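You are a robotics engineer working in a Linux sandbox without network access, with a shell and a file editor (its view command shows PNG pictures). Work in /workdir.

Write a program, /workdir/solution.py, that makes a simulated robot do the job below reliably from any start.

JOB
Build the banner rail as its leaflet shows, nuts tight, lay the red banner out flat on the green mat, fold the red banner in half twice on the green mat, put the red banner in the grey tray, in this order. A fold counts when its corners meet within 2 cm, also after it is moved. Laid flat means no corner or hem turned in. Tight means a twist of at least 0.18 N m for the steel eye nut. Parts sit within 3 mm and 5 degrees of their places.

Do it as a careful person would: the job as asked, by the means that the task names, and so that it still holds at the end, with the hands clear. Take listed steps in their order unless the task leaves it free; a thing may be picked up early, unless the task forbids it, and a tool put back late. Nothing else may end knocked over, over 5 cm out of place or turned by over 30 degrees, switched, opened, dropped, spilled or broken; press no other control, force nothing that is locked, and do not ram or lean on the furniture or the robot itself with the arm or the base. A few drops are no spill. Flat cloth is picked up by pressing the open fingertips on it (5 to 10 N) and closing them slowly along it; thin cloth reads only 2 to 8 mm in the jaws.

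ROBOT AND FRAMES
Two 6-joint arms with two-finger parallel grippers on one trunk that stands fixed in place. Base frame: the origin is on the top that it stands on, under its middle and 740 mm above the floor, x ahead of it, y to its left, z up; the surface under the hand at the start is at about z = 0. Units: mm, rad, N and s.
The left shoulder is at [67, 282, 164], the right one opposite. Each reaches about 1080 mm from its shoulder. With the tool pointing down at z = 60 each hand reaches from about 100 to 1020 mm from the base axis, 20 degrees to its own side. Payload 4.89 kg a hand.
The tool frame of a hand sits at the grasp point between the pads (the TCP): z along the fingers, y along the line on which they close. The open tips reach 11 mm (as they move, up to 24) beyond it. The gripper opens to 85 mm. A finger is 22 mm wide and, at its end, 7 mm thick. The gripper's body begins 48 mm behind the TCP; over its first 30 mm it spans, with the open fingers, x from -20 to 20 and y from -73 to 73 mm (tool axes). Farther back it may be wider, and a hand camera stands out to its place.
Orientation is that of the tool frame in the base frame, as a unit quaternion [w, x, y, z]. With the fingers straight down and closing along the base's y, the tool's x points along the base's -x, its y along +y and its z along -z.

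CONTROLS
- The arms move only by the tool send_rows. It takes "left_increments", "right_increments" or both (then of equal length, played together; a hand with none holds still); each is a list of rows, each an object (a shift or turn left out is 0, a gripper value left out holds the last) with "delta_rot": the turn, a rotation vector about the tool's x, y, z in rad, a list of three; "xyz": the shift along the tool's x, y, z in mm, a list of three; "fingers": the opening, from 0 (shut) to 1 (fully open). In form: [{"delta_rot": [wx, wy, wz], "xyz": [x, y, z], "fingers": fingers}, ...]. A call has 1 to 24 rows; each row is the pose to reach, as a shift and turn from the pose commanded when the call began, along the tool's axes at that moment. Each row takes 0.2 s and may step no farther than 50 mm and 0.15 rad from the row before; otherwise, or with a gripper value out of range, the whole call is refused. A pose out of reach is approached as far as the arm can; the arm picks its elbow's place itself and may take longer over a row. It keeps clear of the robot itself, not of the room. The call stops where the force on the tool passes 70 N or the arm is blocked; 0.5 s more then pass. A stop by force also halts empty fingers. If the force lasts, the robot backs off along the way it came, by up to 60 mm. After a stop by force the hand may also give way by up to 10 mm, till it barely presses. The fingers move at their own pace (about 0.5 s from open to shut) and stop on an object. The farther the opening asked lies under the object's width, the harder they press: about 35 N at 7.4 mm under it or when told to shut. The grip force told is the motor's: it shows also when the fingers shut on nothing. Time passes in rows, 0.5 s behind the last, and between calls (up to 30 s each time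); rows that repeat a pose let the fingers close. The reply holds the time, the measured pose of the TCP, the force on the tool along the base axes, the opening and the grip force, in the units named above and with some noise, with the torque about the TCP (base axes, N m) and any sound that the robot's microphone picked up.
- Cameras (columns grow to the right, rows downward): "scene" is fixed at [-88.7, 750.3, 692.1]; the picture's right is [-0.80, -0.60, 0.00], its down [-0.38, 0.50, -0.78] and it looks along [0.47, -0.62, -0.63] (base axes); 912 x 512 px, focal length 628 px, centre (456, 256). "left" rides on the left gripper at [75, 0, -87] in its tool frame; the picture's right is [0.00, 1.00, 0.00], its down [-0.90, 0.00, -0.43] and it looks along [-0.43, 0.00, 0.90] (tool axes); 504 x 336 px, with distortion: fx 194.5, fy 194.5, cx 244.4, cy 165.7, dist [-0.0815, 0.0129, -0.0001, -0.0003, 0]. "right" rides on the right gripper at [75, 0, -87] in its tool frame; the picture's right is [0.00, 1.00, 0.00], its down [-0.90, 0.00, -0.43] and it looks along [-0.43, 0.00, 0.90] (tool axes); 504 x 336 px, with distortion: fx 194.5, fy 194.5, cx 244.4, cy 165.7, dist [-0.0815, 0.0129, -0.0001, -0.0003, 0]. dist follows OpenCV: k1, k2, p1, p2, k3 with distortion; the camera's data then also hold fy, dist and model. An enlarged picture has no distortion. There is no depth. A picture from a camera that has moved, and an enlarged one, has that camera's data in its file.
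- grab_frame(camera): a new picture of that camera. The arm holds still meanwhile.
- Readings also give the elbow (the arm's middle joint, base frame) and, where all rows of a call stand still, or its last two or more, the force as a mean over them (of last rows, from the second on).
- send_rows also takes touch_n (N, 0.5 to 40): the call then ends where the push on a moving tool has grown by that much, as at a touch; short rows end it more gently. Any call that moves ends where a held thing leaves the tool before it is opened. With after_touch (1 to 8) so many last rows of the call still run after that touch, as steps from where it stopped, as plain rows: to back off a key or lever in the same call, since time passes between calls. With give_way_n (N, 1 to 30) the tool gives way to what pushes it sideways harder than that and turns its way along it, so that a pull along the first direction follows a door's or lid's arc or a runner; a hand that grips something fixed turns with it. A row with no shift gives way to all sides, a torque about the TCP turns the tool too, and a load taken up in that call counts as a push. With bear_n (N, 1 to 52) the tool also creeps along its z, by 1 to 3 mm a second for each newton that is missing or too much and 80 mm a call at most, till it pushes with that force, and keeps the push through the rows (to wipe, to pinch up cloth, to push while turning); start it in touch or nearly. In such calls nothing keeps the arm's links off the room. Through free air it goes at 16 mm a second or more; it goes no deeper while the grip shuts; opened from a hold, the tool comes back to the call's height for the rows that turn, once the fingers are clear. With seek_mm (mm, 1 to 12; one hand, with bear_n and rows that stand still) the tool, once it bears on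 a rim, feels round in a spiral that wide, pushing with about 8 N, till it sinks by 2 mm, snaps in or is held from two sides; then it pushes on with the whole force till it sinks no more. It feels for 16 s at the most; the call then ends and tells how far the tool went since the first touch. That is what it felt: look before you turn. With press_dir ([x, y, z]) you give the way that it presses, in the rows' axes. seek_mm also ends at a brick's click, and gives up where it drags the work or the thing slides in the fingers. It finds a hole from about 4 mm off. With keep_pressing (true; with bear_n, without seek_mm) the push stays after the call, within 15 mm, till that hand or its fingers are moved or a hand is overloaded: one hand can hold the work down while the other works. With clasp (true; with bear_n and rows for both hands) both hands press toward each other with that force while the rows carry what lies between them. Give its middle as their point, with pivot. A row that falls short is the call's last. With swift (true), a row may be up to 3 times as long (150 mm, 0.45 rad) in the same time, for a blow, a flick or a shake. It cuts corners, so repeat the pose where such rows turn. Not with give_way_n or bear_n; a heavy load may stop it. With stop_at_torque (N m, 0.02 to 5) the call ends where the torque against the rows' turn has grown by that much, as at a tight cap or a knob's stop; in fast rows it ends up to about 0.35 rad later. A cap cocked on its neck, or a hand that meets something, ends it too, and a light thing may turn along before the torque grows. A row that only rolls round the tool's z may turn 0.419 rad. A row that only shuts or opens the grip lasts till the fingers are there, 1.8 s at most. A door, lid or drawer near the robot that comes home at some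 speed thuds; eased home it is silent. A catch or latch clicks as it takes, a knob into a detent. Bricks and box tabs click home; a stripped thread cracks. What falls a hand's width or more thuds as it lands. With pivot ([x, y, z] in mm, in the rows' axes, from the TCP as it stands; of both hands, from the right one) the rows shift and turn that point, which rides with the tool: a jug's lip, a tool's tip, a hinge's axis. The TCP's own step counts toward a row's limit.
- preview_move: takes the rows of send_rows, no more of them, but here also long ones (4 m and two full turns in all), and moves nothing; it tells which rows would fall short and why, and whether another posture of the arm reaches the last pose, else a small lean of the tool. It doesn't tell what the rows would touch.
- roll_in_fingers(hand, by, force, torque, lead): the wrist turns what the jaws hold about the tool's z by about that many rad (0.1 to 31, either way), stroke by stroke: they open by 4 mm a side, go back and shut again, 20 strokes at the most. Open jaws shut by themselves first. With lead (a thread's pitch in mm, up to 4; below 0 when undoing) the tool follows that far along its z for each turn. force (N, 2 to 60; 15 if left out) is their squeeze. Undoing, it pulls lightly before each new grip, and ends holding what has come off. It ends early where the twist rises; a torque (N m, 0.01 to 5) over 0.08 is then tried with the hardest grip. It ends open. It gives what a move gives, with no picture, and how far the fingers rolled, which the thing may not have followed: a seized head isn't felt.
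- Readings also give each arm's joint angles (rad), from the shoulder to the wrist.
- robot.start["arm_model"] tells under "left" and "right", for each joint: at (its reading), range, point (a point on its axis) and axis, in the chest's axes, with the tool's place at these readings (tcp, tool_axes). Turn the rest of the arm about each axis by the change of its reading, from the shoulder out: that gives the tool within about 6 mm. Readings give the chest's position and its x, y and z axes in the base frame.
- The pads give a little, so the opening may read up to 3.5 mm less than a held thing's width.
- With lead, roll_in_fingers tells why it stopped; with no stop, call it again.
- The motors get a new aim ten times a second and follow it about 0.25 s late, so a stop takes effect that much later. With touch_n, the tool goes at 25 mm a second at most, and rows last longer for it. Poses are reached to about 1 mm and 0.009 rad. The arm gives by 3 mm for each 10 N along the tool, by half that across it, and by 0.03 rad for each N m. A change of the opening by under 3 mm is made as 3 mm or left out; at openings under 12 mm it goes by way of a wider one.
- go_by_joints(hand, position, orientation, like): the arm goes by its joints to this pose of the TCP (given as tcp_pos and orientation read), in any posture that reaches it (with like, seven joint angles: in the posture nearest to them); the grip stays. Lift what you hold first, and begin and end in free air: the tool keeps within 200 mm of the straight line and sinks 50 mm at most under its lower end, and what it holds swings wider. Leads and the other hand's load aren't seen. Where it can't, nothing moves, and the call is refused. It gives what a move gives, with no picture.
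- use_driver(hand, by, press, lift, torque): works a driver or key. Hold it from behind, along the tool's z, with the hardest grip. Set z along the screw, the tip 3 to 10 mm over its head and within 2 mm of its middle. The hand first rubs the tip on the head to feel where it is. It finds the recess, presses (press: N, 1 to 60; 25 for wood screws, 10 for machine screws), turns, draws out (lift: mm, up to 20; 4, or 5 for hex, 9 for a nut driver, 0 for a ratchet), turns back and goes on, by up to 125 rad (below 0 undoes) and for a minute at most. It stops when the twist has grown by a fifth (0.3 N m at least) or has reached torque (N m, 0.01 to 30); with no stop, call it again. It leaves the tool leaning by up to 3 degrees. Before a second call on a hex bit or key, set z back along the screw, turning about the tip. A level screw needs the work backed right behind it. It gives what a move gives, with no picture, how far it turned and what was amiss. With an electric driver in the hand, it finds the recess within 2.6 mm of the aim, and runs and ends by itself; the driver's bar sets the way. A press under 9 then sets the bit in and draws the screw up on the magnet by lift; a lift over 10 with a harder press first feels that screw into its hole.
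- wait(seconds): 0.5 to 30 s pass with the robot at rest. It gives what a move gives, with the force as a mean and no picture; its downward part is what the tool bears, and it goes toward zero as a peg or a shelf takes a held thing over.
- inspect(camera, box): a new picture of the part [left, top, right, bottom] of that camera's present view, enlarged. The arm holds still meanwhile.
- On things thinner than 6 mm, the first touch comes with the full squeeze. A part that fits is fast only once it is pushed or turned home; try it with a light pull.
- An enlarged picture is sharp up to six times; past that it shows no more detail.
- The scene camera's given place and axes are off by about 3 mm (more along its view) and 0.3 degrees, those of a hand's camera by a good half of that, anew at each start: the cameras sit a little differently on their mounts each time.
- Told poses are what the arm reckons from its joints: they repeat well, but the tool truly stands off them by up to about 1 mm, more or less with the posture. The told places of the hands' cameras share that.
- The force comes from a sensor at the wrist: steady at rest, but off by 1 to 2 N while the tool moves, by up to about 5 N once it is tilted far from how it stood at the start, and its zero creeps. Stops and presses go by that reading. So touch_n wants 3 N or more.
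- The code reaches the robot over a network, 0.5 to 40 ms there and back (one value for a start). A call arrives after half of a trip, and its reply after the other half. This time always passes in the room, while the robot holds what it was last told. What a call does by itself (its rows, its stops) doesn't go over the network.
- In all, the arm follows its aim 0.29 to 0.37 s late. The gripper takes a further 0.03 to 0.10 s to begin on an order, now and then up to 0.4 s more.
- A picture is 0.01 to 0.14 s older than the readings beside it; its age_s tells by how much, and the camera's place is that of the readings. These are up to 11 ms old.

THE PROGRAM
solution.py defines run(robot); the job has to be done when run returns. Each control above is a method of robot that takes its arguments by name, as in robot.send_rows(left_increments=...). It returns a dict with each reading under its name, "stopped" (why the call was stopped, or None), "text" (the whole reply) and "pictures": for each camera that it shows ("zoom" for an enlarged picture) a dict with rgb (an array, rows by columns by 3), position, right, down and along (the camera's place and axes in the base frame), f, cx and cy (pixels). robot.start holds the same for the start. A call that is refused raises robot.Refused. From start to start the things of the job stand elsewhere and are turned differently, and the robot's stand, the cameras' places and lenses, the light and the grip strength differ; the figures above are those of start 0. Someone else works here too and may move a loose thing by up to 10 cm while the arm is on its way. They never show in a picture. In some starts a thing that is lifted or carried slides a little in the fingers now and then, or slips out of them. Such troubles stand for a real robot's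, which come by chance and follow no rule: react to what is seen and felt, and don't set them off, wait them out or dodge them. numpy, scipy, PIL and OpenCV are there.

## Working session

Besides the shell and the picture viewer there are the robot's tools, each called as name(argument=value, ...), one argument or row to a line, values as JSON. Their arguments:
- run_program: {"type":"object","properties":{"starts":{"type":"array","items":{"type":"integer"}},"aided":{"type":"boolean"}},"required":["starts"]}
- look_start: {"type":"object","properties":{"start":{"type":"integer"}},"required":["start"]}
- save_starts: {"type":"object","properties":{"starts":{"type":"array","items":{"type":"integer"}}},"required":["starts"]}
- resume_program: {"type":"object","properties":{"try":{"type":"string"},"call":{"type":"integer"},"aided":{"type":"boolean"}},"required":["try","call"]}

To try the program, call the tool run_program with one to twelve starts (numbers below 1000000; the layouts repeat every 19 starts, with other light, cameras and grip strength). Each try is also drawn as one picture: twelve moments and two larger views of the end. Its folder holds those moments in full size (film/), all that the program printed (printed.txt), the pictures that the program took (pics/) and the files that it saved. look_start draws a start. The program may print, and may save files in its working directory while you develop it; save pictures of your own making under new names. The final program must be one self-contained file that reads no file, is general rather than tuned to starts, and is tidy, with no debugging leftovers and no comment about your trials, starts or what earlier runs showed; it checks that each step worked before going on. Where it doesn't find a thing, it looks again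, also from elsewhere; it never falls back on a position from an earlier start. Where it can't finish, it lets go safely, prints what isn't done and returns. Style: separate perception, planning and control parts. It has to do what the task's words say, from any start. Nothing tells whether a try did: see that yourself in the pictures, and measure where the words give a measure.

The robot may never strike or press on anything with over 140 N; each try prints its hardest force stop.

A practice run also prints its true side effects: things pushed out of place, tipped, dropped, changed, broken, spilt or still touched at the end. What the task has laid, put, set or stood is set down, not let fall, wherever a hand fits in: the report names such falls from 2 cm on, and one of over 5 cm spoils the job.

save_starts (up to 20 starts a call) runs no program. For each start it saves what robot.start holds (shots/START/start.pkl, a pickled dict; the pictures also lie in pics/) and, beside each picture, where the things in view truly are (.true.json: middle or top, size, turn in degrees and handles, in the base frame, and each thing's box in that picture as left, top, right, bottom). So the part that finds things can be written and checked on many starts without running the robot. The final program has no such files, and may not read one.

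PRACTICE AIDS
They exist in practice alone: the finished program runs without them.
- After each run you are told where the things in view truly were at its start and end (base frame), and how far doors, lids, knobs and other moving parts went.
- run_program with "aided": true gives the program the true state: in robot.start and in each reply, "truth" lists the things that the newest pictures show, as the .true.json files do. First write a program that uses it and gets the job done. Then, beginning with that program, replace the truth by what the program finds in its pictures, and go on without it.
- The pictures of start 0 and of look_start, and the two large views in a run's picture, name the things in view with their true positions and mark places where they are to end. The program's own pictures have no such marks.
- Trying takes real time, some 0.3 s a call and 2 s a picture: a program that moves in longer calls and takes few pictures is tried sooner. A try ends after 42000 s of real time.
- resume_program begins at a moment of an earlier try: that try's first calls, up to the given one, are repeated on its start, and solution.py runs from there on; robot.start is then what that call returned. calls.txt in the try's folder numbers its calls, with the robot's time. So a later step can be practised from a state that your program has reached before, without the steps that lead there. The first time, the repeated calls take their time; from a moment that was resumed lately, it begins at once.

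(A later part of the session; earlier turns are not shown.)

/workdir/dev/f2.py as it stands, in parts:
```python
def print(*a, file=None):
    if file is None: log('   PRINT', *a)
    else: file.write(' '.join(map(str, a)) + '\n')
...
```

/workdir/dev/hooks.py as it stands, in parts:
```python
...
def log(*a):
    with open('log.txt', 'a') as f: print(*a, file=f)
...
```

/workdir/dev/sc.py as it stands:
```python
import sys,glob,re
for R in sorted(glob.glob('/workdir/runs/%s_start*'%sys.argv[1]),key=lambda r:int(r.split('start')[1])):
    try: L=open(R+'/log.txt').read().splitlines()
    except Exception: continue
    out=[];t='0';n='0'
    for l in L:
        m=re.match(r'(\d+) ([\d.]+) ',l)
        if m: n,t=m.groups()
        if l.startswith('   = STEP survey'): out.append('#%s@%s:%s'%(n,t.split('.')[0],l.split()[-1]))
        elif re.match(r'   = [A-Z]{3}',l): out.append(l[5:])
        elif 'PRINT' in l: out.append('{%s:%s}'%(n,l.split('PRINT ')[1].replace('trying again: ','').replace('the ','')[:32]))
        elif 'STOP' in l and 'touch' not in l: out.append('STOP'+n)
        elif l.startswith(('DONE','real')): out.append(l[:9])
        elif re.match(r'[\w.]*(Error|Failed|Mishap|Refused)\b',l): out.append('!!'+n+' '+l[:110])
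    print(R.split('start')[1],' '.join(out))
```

run_program(
  starts=[115,116,117,126,127,128,129,131,134,145,146,150],
  aided=true,
)

```text
start 115: the program ran to its end; ended at 218 s after 120 calls; force stops 0; side effects: banner is still touched; picture: runs/037_start115/film.png
truly, at the start (base frame, mm): black clamp strip middle [274.0, 326.0, 5.0], turned 2.0 degrees; white nylon spacer middle [481.0, 351.0, 5.0], turned 51.0 degrees; white nylon spacer middle [385.0, 391.0, 5.0], turned -67.0 degrees; steel eye nut middle [267.0, 393.0, 8.0], turned -107.0 degrees; red banner middle [366.0, -69.0, 24.0], its own corners [[283.0, -182.0, 4.0], [388.0, -138.0, 4.0], [530.0, -93.0, 4.0], [363.0, -4.0, 37.0]], 23% lying open; green mat top [372.0, -100.0, 3.0], turned -90.0 degrees; banner rail leaflet middle [648.0, 215.0, 133.0], turned -91.0 degrees; banner rail middle [372.0, 235.0, 29.0], turned 0.0 degrees
truly, at the end (base frame, mm): black clamp strip middle [274.0, 326.0, 5.0], turned 2.0 degrees; white nylon spacer middle [481.0, 351.0, 5.0], turned 51.0 degrees; white nylon spacer middle [385.0, 391.0, 5.0], turned -67.0 degrees; steel eye nut middle [201.0, 441.0, 8.0], turned -91.0 degrees; steel eye nut middle [267.0, 393.0, 8.0], turned -107.0 degrees; red banner middle [404.0, -140.0, 21.0], its own corners [[398.0, -178.0, 4.0], [376.0, -338.0, 40.0], [322.0, -10.0, 4.0], [456.0, 52.0, 4.0]], 39% lying open; green mat top [372.0, -100.0, 3.0], turned -90.0 degrees; grey tray top [387.0, -535.0, 4.0], turned -96.0 degrees; grey tray middle [387.0, -535.0, 18.0], turned -96.0 degrees; banner rail middle [372.0, 235.0, 29.0], turned 0.0 degrees; banner rail leaflet middle [648.0, 215.0, 133.0], turned -91.0 degrees

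start 116: the program ran to its end; ended at 217 s after 124 calls; force stops 0; side effects: banner is still touched; picture: runs/037_start116/film.png
truly, at the start (base frame, mm): black clamp strip middle [368.0, 299.0, 5.0], turned -2.0 degrees; white nylon spacer middle [593.0, 460.0, 5.0], turned 127.0 degrees; white nylon spacer middle [242.0, 399.0, 5.0], turned -10.0 degrees; steel eye nut middle [485.0, 400.0, 8.0], turned 90.0 degrees; steel eye nut middle [328.0, 450.0, 8.0], turned 117.0 degrees; red banner middle [361.0, -112.0, 27.0], its own corners [[287.0, -202.0, 4.0], [369.0, -169.0, 4.0], [480.0, -174.0, 7.0], [373.0, -75.0, 52.0]], 21% lying open; green mat top [372.0, -100.0, 3.0], turned -90.0 degrees; grey tray top [452.0, -519.0, 4.0], turned -91.0 degrees; banner rail leaflet middle [644.0, 200.0, 133.0], turned -90.0 degrees
truly, at the end (base frame, mm): black clamp strip middle [368.0, 299.0, 5.0], turned -2.0 degrees; white nylon spacer middle [593.0, 460.0, 5.0], turned 127.0 degrees; white nylon spacer middle [242.0, 399.0, 5.0], turned -10.0 degrees; steel eye nut middle [485.0, 400.0, 8.0], turned 90.0 degrees; steel eye nut middle [328.0, 450.0, 8.0], turned 117.0 degrees; red banner middle [374.0, 129.0, 366.0], its own corners [[406.0, 126.0, 315.0], [301.0, 93.0, 312.0], [395.0, 105.0, 195.0], [438.0, 142.0, 217.0]], 15% lying open; green mat top [372.0, -100.0, 3.0], turned -90.0 degrees; banner rail middle [372.0, 235.0, 29.0], turned 0.0 degrees; banner rail leaflet middle [644.0, 200.0, 133.0], turned -90.0 degrees

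start 117: the program ran to its end; ended at 217 s after 149 calls; force stops 0; side effects: banner is still touched; picture: runs/037_start117/film.png
truly, at the start (base frame, mm): black clamp strip middle [281.0, 273.0, 5.0], turned -8.0 degrees; white nylon spacer middle [319.0, 386.0, 5.0], turned -124.0 degrees; white nylon spacer middle [305.0, 342.0, 5.0], turned -88.0 degrees; steel eye nut middle [383.0, 407.0, 8.0], turned 104.0 degrees; steel eye nut middle [250.0, 381.0, 8.0], turned 20.0 degrees; red banner middle [312.0, -154.0, 25.0], its own corners [[256.0, -279.0, 4.0], [343.0, -218.0, 4.0], [473.0, -159.0, 4.0], [303.0, -81.0, 16.0]], 25% lying open; green mat top [322.0, -150.0, 3.0], turned -90.0 degrees; grey tray top [424.0, -590.0, 4.0], turned -95.0 degrees; banner rail leaflet middle [599.0, 197.0, 133.0], turned -90.0 degrees
truly, at the end (base frame, mm): black clamp strip middle [281.0, 273.0, 5.0], turned -8.0 degrees; white nylon spacer middle [319.0, 386.0, 5.0], turned -124.0 degrees; white nylon spacer middle [305.0, 342.0, 5.0], turned -88.0 degrees; steel eye nut middle [383.0, 407.0, 8.0], turned 104.0 degrees; steel eye nut middle [250.0, 381.0, 8.0], turned 20.0 degrees; red banner middle [407.0, -119.0, 14.0], its own corners [[233.0, -244.0, 4.0], [464.0, -342.0, 4.0], [465.0, 30.0, 4.0], [440.0, 87.0, 4.0]], 59% lying open; green mat top [322.0, -150.0, 3.0], turned -90.0 degrees; grey tray top [424.0, -590.0, 4.0], turned -95.0 degrees; banner rail middle [322.0, 185.0, 29.0], turned 0.0 degrees; banner rail leaflet middle [599.0, 197.0, 133.0], turned -90.0 degrees; grey tray middle [424.0, -590.0, 18.0], turned -95.0 degrees

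start 126: the program ran to its end; ended at 174 s after 99 calls; force stops 0; side effects: none; picture: runs/037_start126/film.png
truly, at the start (base frame, mm): black clamp strip middle [364.0, 271.0, 5.0], turned -1.0 degrees; white nylon spacer middle [446.0, 372.0, 5.0], turned 63.0 degrees; steel eye nut middle [37.0, 172.0, 8.0], turned -7.0 degrees; steel eye nut middle [375.0, 348.0, 8.0], turned 125.0 degrees; red banner middle [367.0, -94.0, 25.0], its own corners [[288.0, -198.0, 4.0], [391.0, -157.0, 4.0], [525.0, -120.0, 6.0], [369.0, -22.0, 29.0]], 23% lying open; green mat top [372.0, -150.0, 3.0], turned -90.0 degrees; grey tray top [401.0, -581.0, 4.0], turned -84.0 degrees; banner rail leaflet middle [644.0, 150.0, 133.0], turned -90.0 degrees; banner rail middle [372.0, 185.0, 29.0], turned 0.0 degrees
truly, at the end (base frame, mm): black clamp strip middle [364.0, 271.0, 5.0], turned -1.0 degrees; white nylon spacer middle [446.0, 372.0, 5.0], turned 63.0 degrees; white nylon spacer middle [176.0, 391.0, 5.0], turned -85.0 degrees; steel eye nut middle [37.0, 172.0, 8.0], turned -7.0 degrees; steel eye nut middle [375.0, 348.0, 8.0], turned 125.0 degrees; red banner middle [392.0, -585.0, 11.0], its own corners [[277.0, -532.0, 6.0], [280.0, -551.0, 8.0], [282.0, -550.0, 10.0], [277.0, -538.0, 6.0]], 25% lying open; green mat top [372.0, -150.0, 3.0], turned -90.0 degrees; grey tray top [401.0, -581.0, 4.0], turned -84.0 degrees; banner rail middle [372.0, 185.0, 29.0], turned 0.0 degrees; grey tray middle [401.0, -581.0, 18.0], turned -84.0 degrees; banner rail leaflet middle [644.0, 150.0, 133.0], turned -90.0 degrees

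start 127: the program ran to its end; ended at 215 s after 140 calls; force stops 0; side effects: none; picture: runs/037_start127/film.png
truly, at the start (base frame, mm): black clamp strip middle [297.0, 254.0, 5.0], turned 179.0 degrees; white nylon spacer middle [365.0, 319.0, 5.0], turned 155.0 degrees; white nylon spacer middle [40.0, 226.0, 5.0], turned -77.0 degrees; steel eye nut middle [259.0, 411.0, 8.0], turned 128.0 degrees; steel eye nut middle [90.0, 282.0, 8.0], turned 79.0 degrees; red banner middle [314.0, -169.0, 24.0], its own corners [[216.0, -249.0, 4.0], [309.0, -219.0, 4.0], [466.0, -239.0, 4.0], [333.0, -106.0, 39.0]], 24% lying open; green mat top [322.0, -150.0, 3.0], turned -90.0 degrees; grey tray top [319.0, -582.0, 4.0], turned -82.0 degrees; banner rail leaflet middle [594.0, 150.0, 133.0], turned -90.0 degrees; banner rail middle [322.0, 185.0, 29.0], turned 0.0 degrees
truly, at the end (base frame, mm): black clamp strip middle [297.0, 254.0, 5.0], turned 179.0 degrees; white nylon spacer middle [365.0, 319.0, 5.0], turned 155.0 degrees; white nylon spacer middle [40.0, 226.0, 5.0], turned -77.0 degrees; steel eye nut middle [259.0, 411.0, 8.0], turned 128.0 degrees; steel eye nut middle [90.0, 282.0, 8.0], turned 79.0 degrees; red banner middle [392.0, -102.0, 6.0], its own corners [[242.0, 102.0, 4.0], [461.0, 93.0, 26.0], [473.0, -300.0, 4.0], [321.0, -311.0, 19.0]], 81% lying open; green mat top [322.0, -150.0, 3.0], turned -90.0 degrees; grey tray top [319.0, -582.0, 4.0], turned -82.0 degrees; banner rail leaflet middle [594.0, 150.0, 133.0], turned -90.0 degrees; banner rail middle [322.0, 185.0, 29.0], turned 0.0 degrees; grey tray middle [319.0, -582.0, 18.0], turned -82.0 degrees

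start 128: the program ran to its end; ended at 217 s after 132 calls; force stops 0; side effects: banner is still touched; picture: runs/037_start128/film.png
truly, at the start (base frame, mm): black clamp strip middle [323.0, 244.0, 5.0], turned -1.0 degrees; white nylon spacer middle [51.0, 286.0, 5.0], turned 14.0 degrees; white nylon spacer middle [378.0, 402.0, 5.0], turned -44.0 degrees; steel eye nut middle [282.0, 403.0, 8.0], turned 101.0 degrees; steel eye nut middle [423.0, 355.0, 8.0], turned 171.0 degrees; red banner middle [326.0, -177.0, 23.0], its own corners [[211.0, -254.0, 4.0], [317.0, -257.0, 4.0], [479.0, -253.0, 4.0], [343.0, -102.0, 4.0]], 31% lying open; grey tray top [358.0, -594.0, 4.0], turned -96.0 degrees; banner rail leaflet middle [594.0, 150.0, 133.0], turned -90.0 degrees; banner rail middle [322.0, 185.0, 29.0], turned 0.0 degrees
truly, at the end (base frame, mm): black clamp strip middle [323.0, 244.0, 5.0], turned -1.0 degrees; white nylon spacer middle [51.0, 286.0, 5.0], turned 14.0 degrees; white nylon spacer middle [378.0, 402.0, 5.0], turned -44.0 degrees; steel eye nut middle [282.0, 403.0, 8.0], turned 101.0 degrees; steel eye nut middle [423.0, 355.0, 8.0], turned 171.0 degrees; red banner middle [174.0, -164.0, 184.0], its own corners [[186.0, -150.0, 44.0], [163.0, -295.0, 242.0], [175.0, -293.0, 244.0], [200.0, -78.0, 118.0]], 20% lying open; green mat top [322.0, -150.0, 3.0], turned -90.0 degrees; grey tray top [358.0, -594.0, 4.0], turned -96.0 degrees; banner rail middle [322.0, 185.0, 29.0], turned 0.0 degrees

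start 129: the program ran to its end; ended at 191 s after 112 calls; force stops 0; side effects: none; picture: runs/037_start129/film.png
truly, at the start (base frame, mm): black clamp strip middle [300.0, 311.0, 5.0], turned 4.0 degrees; white nylon spacer middle [300.0, 430.0, 5.0], turned 51.0 degrees; white nylon spacer middle [260.0, 397.0, 5.0], turned -105.0 degrees; steel eye nut middle [381.0, 442.0, 8.0], turned -59.0 degrees; steel eye nut middle [477.0, 400.0, 8.0], turned 154.0 degrees; red banner middle [340.0, -57.0, 23.0], its own corners [[254.0, -171.0, 4.0], [360.0, -141.0, 4.0], [504.0, -59.0, 4.0], [342.0, 12.0, 29.0]], 24% lying open; green mat top [372.0, -100.0, 3.0], turned -90.0 degrees; grey tray top [465.0, -527.0, 4.0], turned -78.0 degrees; banner rail leaflet middle [644.0, 200.0, 133.0], turned -90.0 degrees; banner rail middle [372.0, 235.0, 29.0], turned 0.0 degrees
truly, at the end (base frame, mm): black clamp strip middle [300.0, 311.0, 5.0], turned 4.0 degrees; white nylon spacer middle [300.0, 430.0, 5.0], turned 51.0 degrees; white nylon spacer middle [260.0, 397.0, 5.0], turned -105.0 degrees; steel eye nut middle [381.0, 442.0, 8.0], turned -59.0 degrees; steel eye nut middle [477.0, 400.0, 8.0], turned 154.0 degrees; red banner middle [452.0, -526.0, 9.0], its own corners [[333.0, -491.0, 6.0], [335.0, -491.0, 8.0], [336.0, -550.0, 12.0], [332.0, -493.0, 5.0]], 26% lying open; green mat top [372.0, -100.0, 3.0], turned -90.0 degrees; grey tray top [465.0, -527.0, 4.0], turned -78.0 degrees; banner rail middle [372.0, 235.0, 29.0], turned 0.0 degrees; grey tray middle [465.0, -527.0, 18.0], turned -78.0 degrees; banner rail leaflet middle [644.0, 200.0, 133.0], turned -90.0 degrees

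start 131: the program ran to its end; ended at 215 s after 122 calls; force stops 0; side effects: none; picture: runs/037_start131/film.png
truly, at the start (base frame, mm): black clamp strip middle [303.0, 340.0, 5.0], turned 4.0 degrees; white nylon spacer middle [422.0, 392.0, 5.0], turned 169.0 degrees; steel eye nut middle [490.0, 322.0, 8.0], turned 15.0 degrees; steel eye nut middle [407.0, 451.0, 8.0], turned 106.0 degrees; red banner middle [354.0, -109.0, 25.0], its own corners [[235.0, -165.0, 4.0], [343.0, -169.0, 5.0], [484.0, -204.0, 4.0], [401.0, -43.0, 16.0]], 25% lying open; green mat top [372.0, -100.0, 3.0], turned -90.0 degrees; grey tray top [475.0, -522.0, 4.0], turned -70.0 degrees; banner rail leaflet middle [644.0, 200.0, 133.0], turned -90.0 degrees; banner rail middle [372.0, 235.0, 29.0], turned 0.0 degrees
truly, at the end (base frame, mm): black clamp strip middle [303.0, 340.0, 5.0], turned 4.0 degrees; white nylon spacer middle [422.0, 392.0, 5.0], turned 169.0 degrees; steel eye nut middle [490.0, 322.0, 8.0], turned 15.0 degrees; steel eye nut middle [407.0, 451.0, 8.0], turned 106.0 degrees; red banner middle [417.0, -69.0, 4.0], its own corners [[539.0, 157.0, 4.0], [266.0, 138.0, 4.0], [293.0, -298.0, 4.0], [564.0, -271.0, 13.0]], 100% lying open; green mat top [372.0, -100.0, 3.0], turned -90.0 degrees; grey tray top [475.0, -522.0, 4.0], turned -70.0 degrees; grey tray middle [475.0, -522.0, 18.0], turned -70.0 degrees; banner rail middle [372.0, 235.0, 29.0], turned 0.0 degrees; banner rail leaflet middle [644.0, 200.0, 133.0], turned -90.0 degrees

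start 134: the program ran to its end; ended at 215 s after 134 calls; force stops 0; side effects: banner is still touched; picture: runs/037_start134/film.png
truly, at the start (base frame, mm): black clamp strip middle [274.0, 326.0, 5.0], turned 2.0 degrees; white nylon spacer middle [481.0, 351.0, 5.0], turned 51.0 degrees; white nylon spacer middle [385.0, 391.0, 5.0], turned -67.0 degrees; steel eye nut middle [201.0, 441.0, 8.0], turned -91.0 degrees; steel eye nut middle [267.0, 393.0, 8.0], turned -107.0 degrees; red banner middle [366.0, -69.0, 24.0], its own corners [[283.0, -182.0, 4.0], [388.0, -138.0, 4.0], [530.0, -93.0, 4.0], [363.0, -4.0, 37.0]], 23% lying open; green mat top [372.0, -100.0, 3.0], turned -90.0 degrees; grey tray top [387.0, -535.0, 4.0], turned -96.0 degrees; banner rail leaflet middle [648.0, 215.0, 133.0], turned -91.0 degrees; banner rail middle [372.0, 235.0, 29.0], turned 0.0 degrees
truly, at the end (base frame, mm): black clamp strip middle [274.0, 326.0, 5.0], turned 2.0 degrees; white nylon spacer middle [481.0, 351.0, 5.0], turned 51.0 degrees; white nylon spacer middle [385.0, 391.0, 5.0], turned -67.0 degrees; steel eye nut middle [201.0, 441.0, 8.0], turned -91.0 degrees; steel eye nut middle [267.0, 393.0, 8.0], turned -107.0 degrees; red banner middle [436.0, -102.0, 8.0], its own corners [[316.0, 18.0, 6.0], [451.0, 146.0, 4.0], [293.0, -247.0, 14.0], [486.0, -284.0, 4.0]], 55% lying open; green mat top [372.0, -100.0, 3.0], turned -90.0 degrees; grey tray top [387.0, -535.0, 4.0], turned -96.0 degrees; banner rail middle [372.0, 235.0, 29.0], turned 0.0 degrees; banner rail leaflet middle [650.0, 216.0, 133.0], turned -91.0 degrees; grey tray middle [387.0, -535.0, 18.0], turned -96.0 degrees

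start 145: the program ran to its end; ended at 216 s after 132 calls; force stops 0; side effects: banner is still touched; picture: runs/037_start145/film.png
truly, at the start (base frame, mm): black clamp strip middle [364.0, 271.0, 5.0], turned -1.0 degrees; white nylon spacer middle [446.0, 372.0, 5.0], turned 63.0 degrees; white nylon spacer middle [176.0, 391.0, 5.0], turned -85.0 degrees; steel eye nut middle [37.0, 172.0, 8.0], turned -7.0 degrees; steel eye nut middle [375.0, 348.0, 8.0], turned 125.0 degrees; red banner middle [367.0, -94.0, 25.0], its own corners [[288.0, -198.0, 4.0], [391.0, -157.0, 4.0], [525.0, -120.0, 6.0], [369.0, -22.0, 29.0]], 23% lying open; green mat top [372.0, -150.0, 3.0], turned -90.0 degrees; grey tray top [401.0, -581.0, 4.0], turned -84.0 degrees; banner rail leaflet middle [644.0, 150.0, 133.0], turned -90.0 degrees; banner rail middle [372.0, 185.0, 29.0], turned 0.0 degrees
truly, at the end (base frame, mm): black clamp strip middle [364.0, 271.0, 5.0], turned -1.0 degrees; white nylon spacer middle [446.0, 372.0, 5.0], turned 63.0 degrees; white nylon spacer middle [176.0, 391.0, 5.0], turned -85.0 degrees; steel eye nut middle [37.0, 172.0, 8.0], turned -7.0 degrees; steel eye nut middle [375.0, 348.0, 8.0], turned 125.0 degrees; red banner middle [370.0, -558.0, 13.0], its own corners [[309.0, -484.0, 28.0], [281.0, -496.0, 16.0], [263.0, -536.0, 5.0], [263.0, -495.0, 5.0]], 27% lying open; green mat top [372.0, -150.0, 3.0], turned -90.0 degrees; grey tray top [401.0, -581.0, 4.0], turned -84.0 degrees; grey tray middle [401.0, -581.0, 18.0], turned -84.0 degrees; banner rail middle [372.0, 185.0, 29.0], turned 0.0 degrees; banner rail leaflet middle [644.0, 150.0, 133.0], turned -90.0 degrees

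start 146: the program ran to its end; ended at 216 s after 127 calls; force stops 0; side effects: none; picture: runs/037_start146/film.png
truly, at the start (base frame, mm): black clamp strip middle [297.0, 254.0, 5.0], turned 179.0 degrees; white nylon spacer middle [365.0, 319.0, 5.0], turned 155.0 degrees; steel eye nut middle [90.0, 282.0, 8.0], turned 79.0 degrees; red banner middle [314.0, -169.0, 24.0], its own corners [[216.0, -249.0, 4.0], [309.0, -219.0, 4.0], [466.0, -239.0, 4.0], [333.0, -106.0, 39.0]], 24% lying open; green mat top [322.0, -150.0, 3.0], turned -90.0 degrees; grey tray top [319.0, -582.0, 4.0], turned -82.0 degrees; banner rail leaflet middle [594.0, 150.0, 133.0], turned -90.0 degrees; banner rail middle [322.0, 185.0, 29.0], turned 0.0 degrees
truly, at the end (base frame, mm): black clamp strip middle [297.0, 254.0, 5.0], turned 179.0 degrees; white nylon spacer middle [365.0, 319.0, 5.0], turned 155.0 degrees; steel eye nut middle [90.0, 282.0, 8.0], turned 79.0 degrees; red banner middle [345.0, -84.0, 5.0], its own corners [[477.0, 134.0, 4.0], [232.0, 86.0, 9.0], [212.0, -302.0, 9.0], [463.0, -285.0, 22.0]], 100% lying open; green mat top [322.0, -150.0, 3.0], turned -90.0 degrees; grey tray top [319.0, -582.0, 4.0], turned -82.0 degrees; banner rail middle [322.0, 185.0, 29.0], turned 0.0 degrees; grey tray middle [319.0, -582.0, 18.0], turned -82.0 degrees; banner rail leaflet middle [594.0, 150.0, 133.0], turned -90.0 degrees

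start 150: the program ran to its end; ended at 215 s after 135 calls; force stops 0; side effects: none; picture: runs/037_start150/film.png
truly, at the start (base frame, mm): black clamp strip middle [303.0, 340.0, 5.0], turned 4.0 degrees; white nylon spacer middle [214.0, 421.0, 5.0], turned 60.0 degrees; white nylon spacer middle [422.0, 392.0, 5.0], turned 169.0 degrees; steel eye nut middle [490.0, 322.0, 8.0], turned 15.0 degrees; steel eye nut middle [407.0, 451.0, 8.0], turned 106.0 degrees; red banner middle [354.0, -109.0, 25.0], its own corners [[235.0, -165.0, 4.0], [343.0, -169.0, 5.0], [484.0, -204.0, 4.0], [401.0, -43.0, 16.0]], 25% lying open; green mat top [372.0, -100.0, 3.0], turned -90.0 degrees; grey tray top [475.0, -522.0, 4.0], turned -70.0 degrees; banner rail leaflet middle [644.0, 200.0, 133.0], turned -90.0 degrees
truly, at the end (base frame, mm): black clamp strip middle [303.0, 340.0, 5.0], turned 4.0 degrees; white nylon spacer middle [214.0, 421.0, 5.0], turned 60.0 degrees; white nylon spacer middle [422.0, 392.0, 5.0], turned 169.0 degrees; steel eye nut middle [490.0, 322.0, 8.0], turned 15.0 degrees; steel eye nut middle [407.0, 451.0, 8.0], turned 106.0 degrees; red banner middle [384.0, -49.0, 5.0], its own corners [[530.0, 131.0, 4.0], [262.0, 166.0, 4.0], [247.0, -265.0, 8.0], [504.0, -243.0, 4.0]], 95% lying open; green mat top [372.0, -100.0, 3.0], turned -90.0 degrees; grey tray top [475.0, -522.0, 4.0], turned -70.0 degrees; banner rail middle [372.0, 235.0, 29.0], turned 0.0 degrees; banner rail leaflet middle [644.0, 200.0, 133.0], turned -90.0 degrees
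```

```bash
cd /workdir; python dev/sc.py 037 | cut -c1-700
```

```text
115 #5@4:0.24/o0.23 COR OPP NXT0 #40@64:1.00/o0.98 WIP #51@81:1.02/o0.99 STR #59@92:1.03/o1.00 STR #66@101:1.03/o1.00 STR #73@109:1.03/o1.00 FLAT #84@138:0.52/P5 FOLD2 #100@179:0.29/S50 COR NOOPP #112@201:0.29/P62 COR !!120 SystemError: dev time limit real 1472
116 #5@4:0.20/o0.21 COR OPP NONXT #35@51:0.63/o0.64 COR OPP NXT0 #72@114:0.98/o0.98 WIP #83@131:0.98/o0.98 STR #90@139:0.99/o0.99 FLAT #101@159:0.51/P7 FOLD2 #117@205:0.27/S31 COR !!124 SystemError: dev time limit real 1689
117 #5@4:0.25/o0.25 COR OPP NXT0 #39@61:0.97/o0.96 WIP #50@78:0.97/o0.97 STR #57@87:1.01/o1.00 SCR #71@105:1.00/o1.00 STR #78@114:1.00/o1.00 STR #85@122:1.00/o1.00 STR #92@130:1.00/o1.00 HEM+1 #105@152:0.81/o0.80 {114:fingers did not get banner} #117@167:0.81/o0.80 COR OPP NONXT #144@211:0.60/o0.59 !!149 SystemError: dev time limit real 1331
126 #5@3:0.23/o0.23 COR OPP NXT0 #41@63:0.99/o0.98 WIP #52@80:1.00/o0.98 FLAT #63@101:0.52/P4 FOLD2 {78:left hand did not get where it w} {81:left hand did not get where it w} #85@153:0.26/S18 STOW END/S19 DONE real 1276
127 #5@3:0.23/o0.24 COR OPP NXT0 #40@61:0.94/o0.92 HEM-1 #52@81:0.92/o0.91 COR OPP NXT0 #90@145:0.98/o0.98 WIP #101@162:0.99/o0.98 STR #108@171:1.01/o1.00 STR #115@179:1.02/o1.00 STR #122@188:1.02/o1.00 STR #129@197:1.02/o1.00 HEM+1 !!140 SystemError: dev time limit real 1521
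128 #5@3:0.31/o0.31 COR OPP NXT0 #40@62:0.96/o0.94 HEM+1 #53@84:0.96/o0.96 WIP #67@104:0.97/o0.97 STR #74@114:1.01/o1.00 STR #82@125:1.01/o1.00 STR #89@134:1.01/o1.00 FLAT #100@155:0.52/P7 FOLD2 #116@189:0.28/S27 COR OPP !!132 SystemError: dev time limit real 1561
129 #5@4:0.24/o0.24 COR OPP NXT0 #41@66:0.96/o0.95 HEM+1 #53@87:0.96/o0.94 WIP #64@105:1.00/o0.97 STR #71@113:1.02/o1.00 FLAT #82@133:0.53/P8 FOLD2 #98@170:0.28/S23 STOW END/S59 DONE real 1380
131 #5@4:0.24/o0.25 COR OPP NXT0 #42@65:1.01/o0.99 WIP #53@81:1.01/o0.99 FLAT #64@101:0.52/P16 FOLD2 #80@148:0.30/P40 COR OPP NXT0 #116@207:1.01/o0.98 !!122 SystemError: dev time limit real 1649
134 #5@4:0.23/o0.23 COR OPP NXT0 #43@69:0.99/o0.97 WIP #57@87:1.00/o0.99 STR #64@96:1.01/o1.00 HEM+1 #76@117:0.82/o0.81 COR OPP NXT0 #113@179:0.43/o0.43 COR OPP !!134 SystemError: dev time limit real 1617
145 #5@3:0.22/o0.23 COR OPP NXT0 #42@64:0.98/o0.97 WIP #53@80:0.99/o0.97 STR #60@89:1.01/o1.00 FLAT #71@111:0.52/P13 FOLD2 {86:left hand did not get where it w} {89:left hand did not get where it w} #93@164:0.25/S37 STOW END/S56 #111@189:0.25/S56 {120:fingers did not get banner} #126@208:0.26/S74 COR !!132 SystemError: dev time limit real 1583
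146 #5@4:0.23/o0.24 COR OPP NXT0 #40@63:1.01/o1.00 WIP #51@80:1.03/o1.00 STR #58@88:1.02/o1.00 FLAT #69@109:0.53/P22 FOLD2 #85@146:0.28/S42 COR OPP NXT0 !!127 SystemError: dev time limit real 1554
150 #5@3:0.24/o0.25 {14:fingers did not get banner} #17@19:0.25/o0.25 COR OPP NONXT #48@70:0.44/o0.44 COR OPP NONXT #76@116:0.61/o0.58 COR OPP NXT0 #112@176:0.94/o0.93 HEM+1 #124@198:0.96/o0.94 WIP !!135 SystemError: dev time limit real 1566
```

```bash
cd /workdir
cat > dev/fv.py <<'E'
"""fv.py RUN TAG [starts]: per-call corners in a phase (FLAT/FOLD2/STOW)"""
import sys,glob,re
for R in sorted(glob.glob('/workdir/runs/%s_start*'%sys.argv[1]),key=lambda r:int(r.split('start')[1])):
    if sys.argv[3:] and R.split('start')[1] not in sys.argv[3:]: continue
    L=open(R+'/log.txt').read().splitlines(); on=False; last=''; prev=None
    for l in L:
        if l.startswith('   = '+sys.argv[2]): on=True; print('==',R.split('start')[1]); print('   start       ',cs); prev=cs
        m=re.match(r'(\d+) ([\d.]+) (\w+)',l)
        if m: last='%s %-5s %s'%(m[1],m[3][:5],'/'.join(re.findall(r' w([\d.]+)',l)))+(' STOP' if 'STOP' in l else '')
        if l.startswith('   C '):
            cs=' '.join(re.findall(r'\([-\d,]+\)',l))
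            if on and cs!=prev and (' v ' in l or 'survey' in l or 'tray' in l): print('  ',last,cs,l.split('top')[1]); prev=cs
            if 'survey' in l or 'tray' in l: on=False
E
python dev/fv.py 037 FOLD2
```

```text
== 115
   start        (532,-140,4) (256,-137,4) (255,-141,6) (533,-140,6)
   89 press 6.5 (532,-121,4) (258,-117,4) (256,-120,6) (531,-121,6)  38.0
   90 take_ 6.5/85.2 (531,-120,4) (258,-117,4) (257,-119,6) (531,-120,6)  52.0
   91 press 28.5 (503,-133,4) (287,-131,4) (286,-134,6) (501,-134,6)  52.0
   92 take_ 34.4 (506,-132,4) (284,-130,4) (282,-133,6) (505,-133,6)  52.0
   93 take_ 2.8 (506,-133,4) (284,-132,4) (283,-135,6) (504,-134,5)  52.0
   95 rise  6.5/2.8 (499,-132,4) (291,-131,4) (290,-134,6) (496,-133,5)  73.0
   96 carry 3.7/2.8 (326,97,4) (294,130,17) (289,135,23) (296,115,19)  168.0
   97 carry 3.7/2.8 (330,93,4) (302,61,5) (297,55,6) (306,55,4)  34.0
   98 draw_ 38.4/38.1 (330,94,4) (302,62,6) (298,55,6) (306,55,4)  24.0
== 116
   start        (257,-141,7) (532,-138,5) (531,-139,4) (254,-136,4)
   106 press 3.6 (257,-113,6) (528,-118,6) (531,-120,4) (255,-112,4)  35.0
   107 take_ 3.6/85.2 (257,-116,6) (528,-116,6) (531,-119,4) (254,-115,4)  46.0
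   108 press 28.5 (288,-135,6) (501,-131,6) (503,-135,4) (286,-134,4)  48.0
   109 take_ 34.5 (283,-133,6) (506,-129,6) (508,-132,4) (281,-132,4)  47.0
   110 take_ 3.6 (292,-137,6) (500,-130,6) (508,-132,4) (293,-136,4)  48.0
   112 rise  3.6/3.3 (297,-137,6) (496,-128,6) (507,-129,4) (298,-135,4)  66.0
   113 carry 3.6/3.3 (299,142,27) (304,124,29) (303,134,8) (293,139,19)  159.0
   114 carry 3.6/3.3 (304,47,15) (309,29,4) (303,53,4) (292,51,5)  46.0
   115 draw_ 37.5/38.1 (304,51,10) (310,30,4) (304,56,4) (294,57,5)  31.0
== 126
   start        (531,-191,4) (255,-186,4) (255,-189,6) (530,-190,6)
   68 press 7.6 (530,-168,4) (255,-158,4) (255,-158,6) (527,-168,6)  30.0
   69 take_ 7.2/85.2 (530,-167,4) (255,-158,4) (255,-158,6) (527,-166,6)  38.0
   70 press 30.4 (504,-181,4) (282,-175,4) (281,-175,6) (500,-180,6)  41.0
   71 take_ 34.4 (505,-180,4) (279,-174,4) (278,-175,6) (501,-179,6)  47.0
   72 take_ 4.3 (499,-182,4) (291,-180,4) (290,-182,6) (493,-182,6)  51.0
   74 rise  7.2/4.3 (494,-181,4) (296,-181,4) (295,-182,6) (489,-181,6)  71.0
   75 carry 5.2/4.0 (299,74,16) (292,79,29) (286,89,36) (293,68,34)  167.0
   76 carry 5.5/5.2 (306,9,4) (300,0,4) (300,-4,9) (304,-9,4)  33.0
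   77 draw_ 38.4/37.9 (311,11,4) (305,3,4) (304,-1,9) (308,-7,4)  28.0
== 128
   start        (484,-188,4) (207,-185,4) (206,-188,6) (481,-187,10)
   105 press 3.4 (484,-169,4) (207,-167,4) (207,-167,6) (478,-166,9)  31.0
   106 take_ 3.0/85.1 (483,-167,4) (207,-168,4) (207,-168,6) (478,-164,9)  42.0
   107 press 29.6 (455,-181,4) (238,-184,4) (238,-184,6) (449,-177,9)  43.0
   108 take_ 33.4 (456,-180,4) (235,-183,4) (234,-183,6) (450,-177,10)  44.0
   109 take_ 4.2 (453,-182,4) (246,-191,4) (247,-191,6) (447,-179,9)  44.0
   111 rise  3.0/4.2 (447,-181,4) (251,-190,4) (252,-190,6) (442,-178,9)  65.0
   112 carry 3.4/4.2 (245,84,19) (232,88,19) (231,93,30) (249,67,37)  161.0
   113 carry 3.4/4.6 (254,11,5) (238,6,4) (239,-1,6) (257,-12,4)  35.0
   114 draw_ 38.4/38.0 (254,11,5) (238,7,4) (239,0,5) (257,-12,4)  25.0
== 129
   start        (534,-141,4) (259,-133,4) (257,-140,8) (534,-141,6)
   87 press 6.5 (533,-121,4) (260,-114,4) (259,-117,9) (532,-121,6)  37.0
   88 take_ 6.5/85.3 (532,-119,4) (260,-114,4) (259,-117,9) (531,-118,6)  50.0
   89 press 29.2 (505,-133,4) (288,-128,4) (288,-132,9) (501,-132,6)  50.0
   90 take_ 34.0 (507,-132,4) (286,-127,4) (286,-131,9) (505,-132,6)  50.0
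   91 take_ 3.2 (509,-131,4) (290,-130,4) (284,-130,10) (502,-133,6)  50.0
   93 rise  6.5/3.2 (504,-129,4) (293,-128,4) (289,-129,9) (497,-131,5)  71.0
   94 carry 4.3/2.7 (303,119,4) (302,139,7) (289,142,24) (293,125,21)  165.0
   95 carry 4.3/2.7 (310,76,4) (311,74,6) (302,56,12) (303,54,4)  31.0
   96 draw_ 38.3/38.1 (310,76,4) (311,74,6) (302,57,13) (303,54,5)  25.0
== 131
   start        (535,-141,4) (257,-139,4) (251,-140,6) (526,-137,16)
   69 press 3.6 (536,-122,4) (260,-119,4) (254,-119,6) (525,-120,16)  37.0
   70 take_ 3.2/85.3 (536,-120,4) (261,-117,4) (255,-117,6) (525,-118,16)  51.0
   71 press 29.5 (509,-134,4) (292,-132,4) (285,-133,6) (497,-130,16)  52.0
   72 take_ 34.6 (512,-133,4) (287,-130,4) (280,-130,6) (501,-130,16)  52.0
   73 take_ 2.9 (514,-132,4) (291,-134,4) (290,-137,6) (510,-125,16)  52.0
   75 rise  3.2/2.9 (510,-130,4) (295,-133,4) (294,-136,6) (506,-124,16)  72.0
   76 carry 3.2/2.9 (396,45,4) (373,74,4) (297,127,22) (307,106,21)  166.0
   77 carry 3.2/2.9 (392,35,4) (377,72,4) (302,52,5) (328,38,4)  43.0
   78 draw_ 38.5/37.4 (392,35,4) (377,72,4) (302,53,5) (328,38,4)  33.0
== 145
   start        (528,-191,4) (250,-184,4) (255,-191,7) (526,-188,16)
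   76 press 6.8 (529,-175,4) (253,-167,4) (255,-171,7) (526,-171,16)  25.0
   77 take_ 6.8/85.1 (528,-172,4) (253,-165,4) (257,-169,6) (525,-168,16)  37.0
   78 press 29.6 (500,-185,4) (286,-185,4) (289,-188,5) (497,-181,16)  38.0
   79 take_ 34.6 (502,-184,4) (281,-182,4) (284,-185,6) (500,-181,16)  38.0
   80 take_ 3.4 (499,-186,4) (286,-186,4) (289,-189,6) (495,-184,16)  39.0
   82 rise  6.8/3.4 (493,-186,4) (292,-185,4) (294,-188,5) (489,-184,16)  60.0
   83 carry 6.5/3.0 (297,70,18) (298,73,17) (288,74,33) (298,58,30)  156.0
   84 carry 6.5/3.4 (304,8,4) (305,11,5) (295,-6,8) (321,-22,4)  29.0
   85 draw_ 38.4/38.4 (305,9,4) (306,13,5) (295,-6,8) (321,-21,4)  31.0
== 146
   start        (483,-186,4) (207,-189,4) (203,-191,6) (474,-181,23)
   74 press 3.2 (478,-169,4) (205,-163,4) (201,-159,5) (468,-165,24)  25.0
   75 take_ 3.2/85.2 (478,-168,4) (205,-163,4) (201,-160,5) (467,-164,24)  37.0
   76 press 29.2 (449,-181,4) (235,-178,4) (230,-175,5) (440,-176,23)  38.0
   77 take_ 34.1 (452,-180,4) (232,-177,4) (227,-175,5) (441,-176,23)  43.0
   78 take_ 3.2 (447,-183,4) (231,-177,4) (226,-175,5) (422,-181,23)  51.0
   80 rise  3.2/3.2 (440,-183,4) (236,-177,4) (232,-175,5) (417,-184,20)  72.0
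   81 carry 3.2/3.2 (247,75,24) (247,91,19) (250,92,28) (248,58,58)  167.0
   82 carry 3.2/3.6 (257,5,4) (254,14,6) (258,13,7) (249,-28,4)  35.0
   83 draw_ 38.4/38.4 (257,6,4) (254,14,5) (258,14,7) (249,-27,4)  35.0
```

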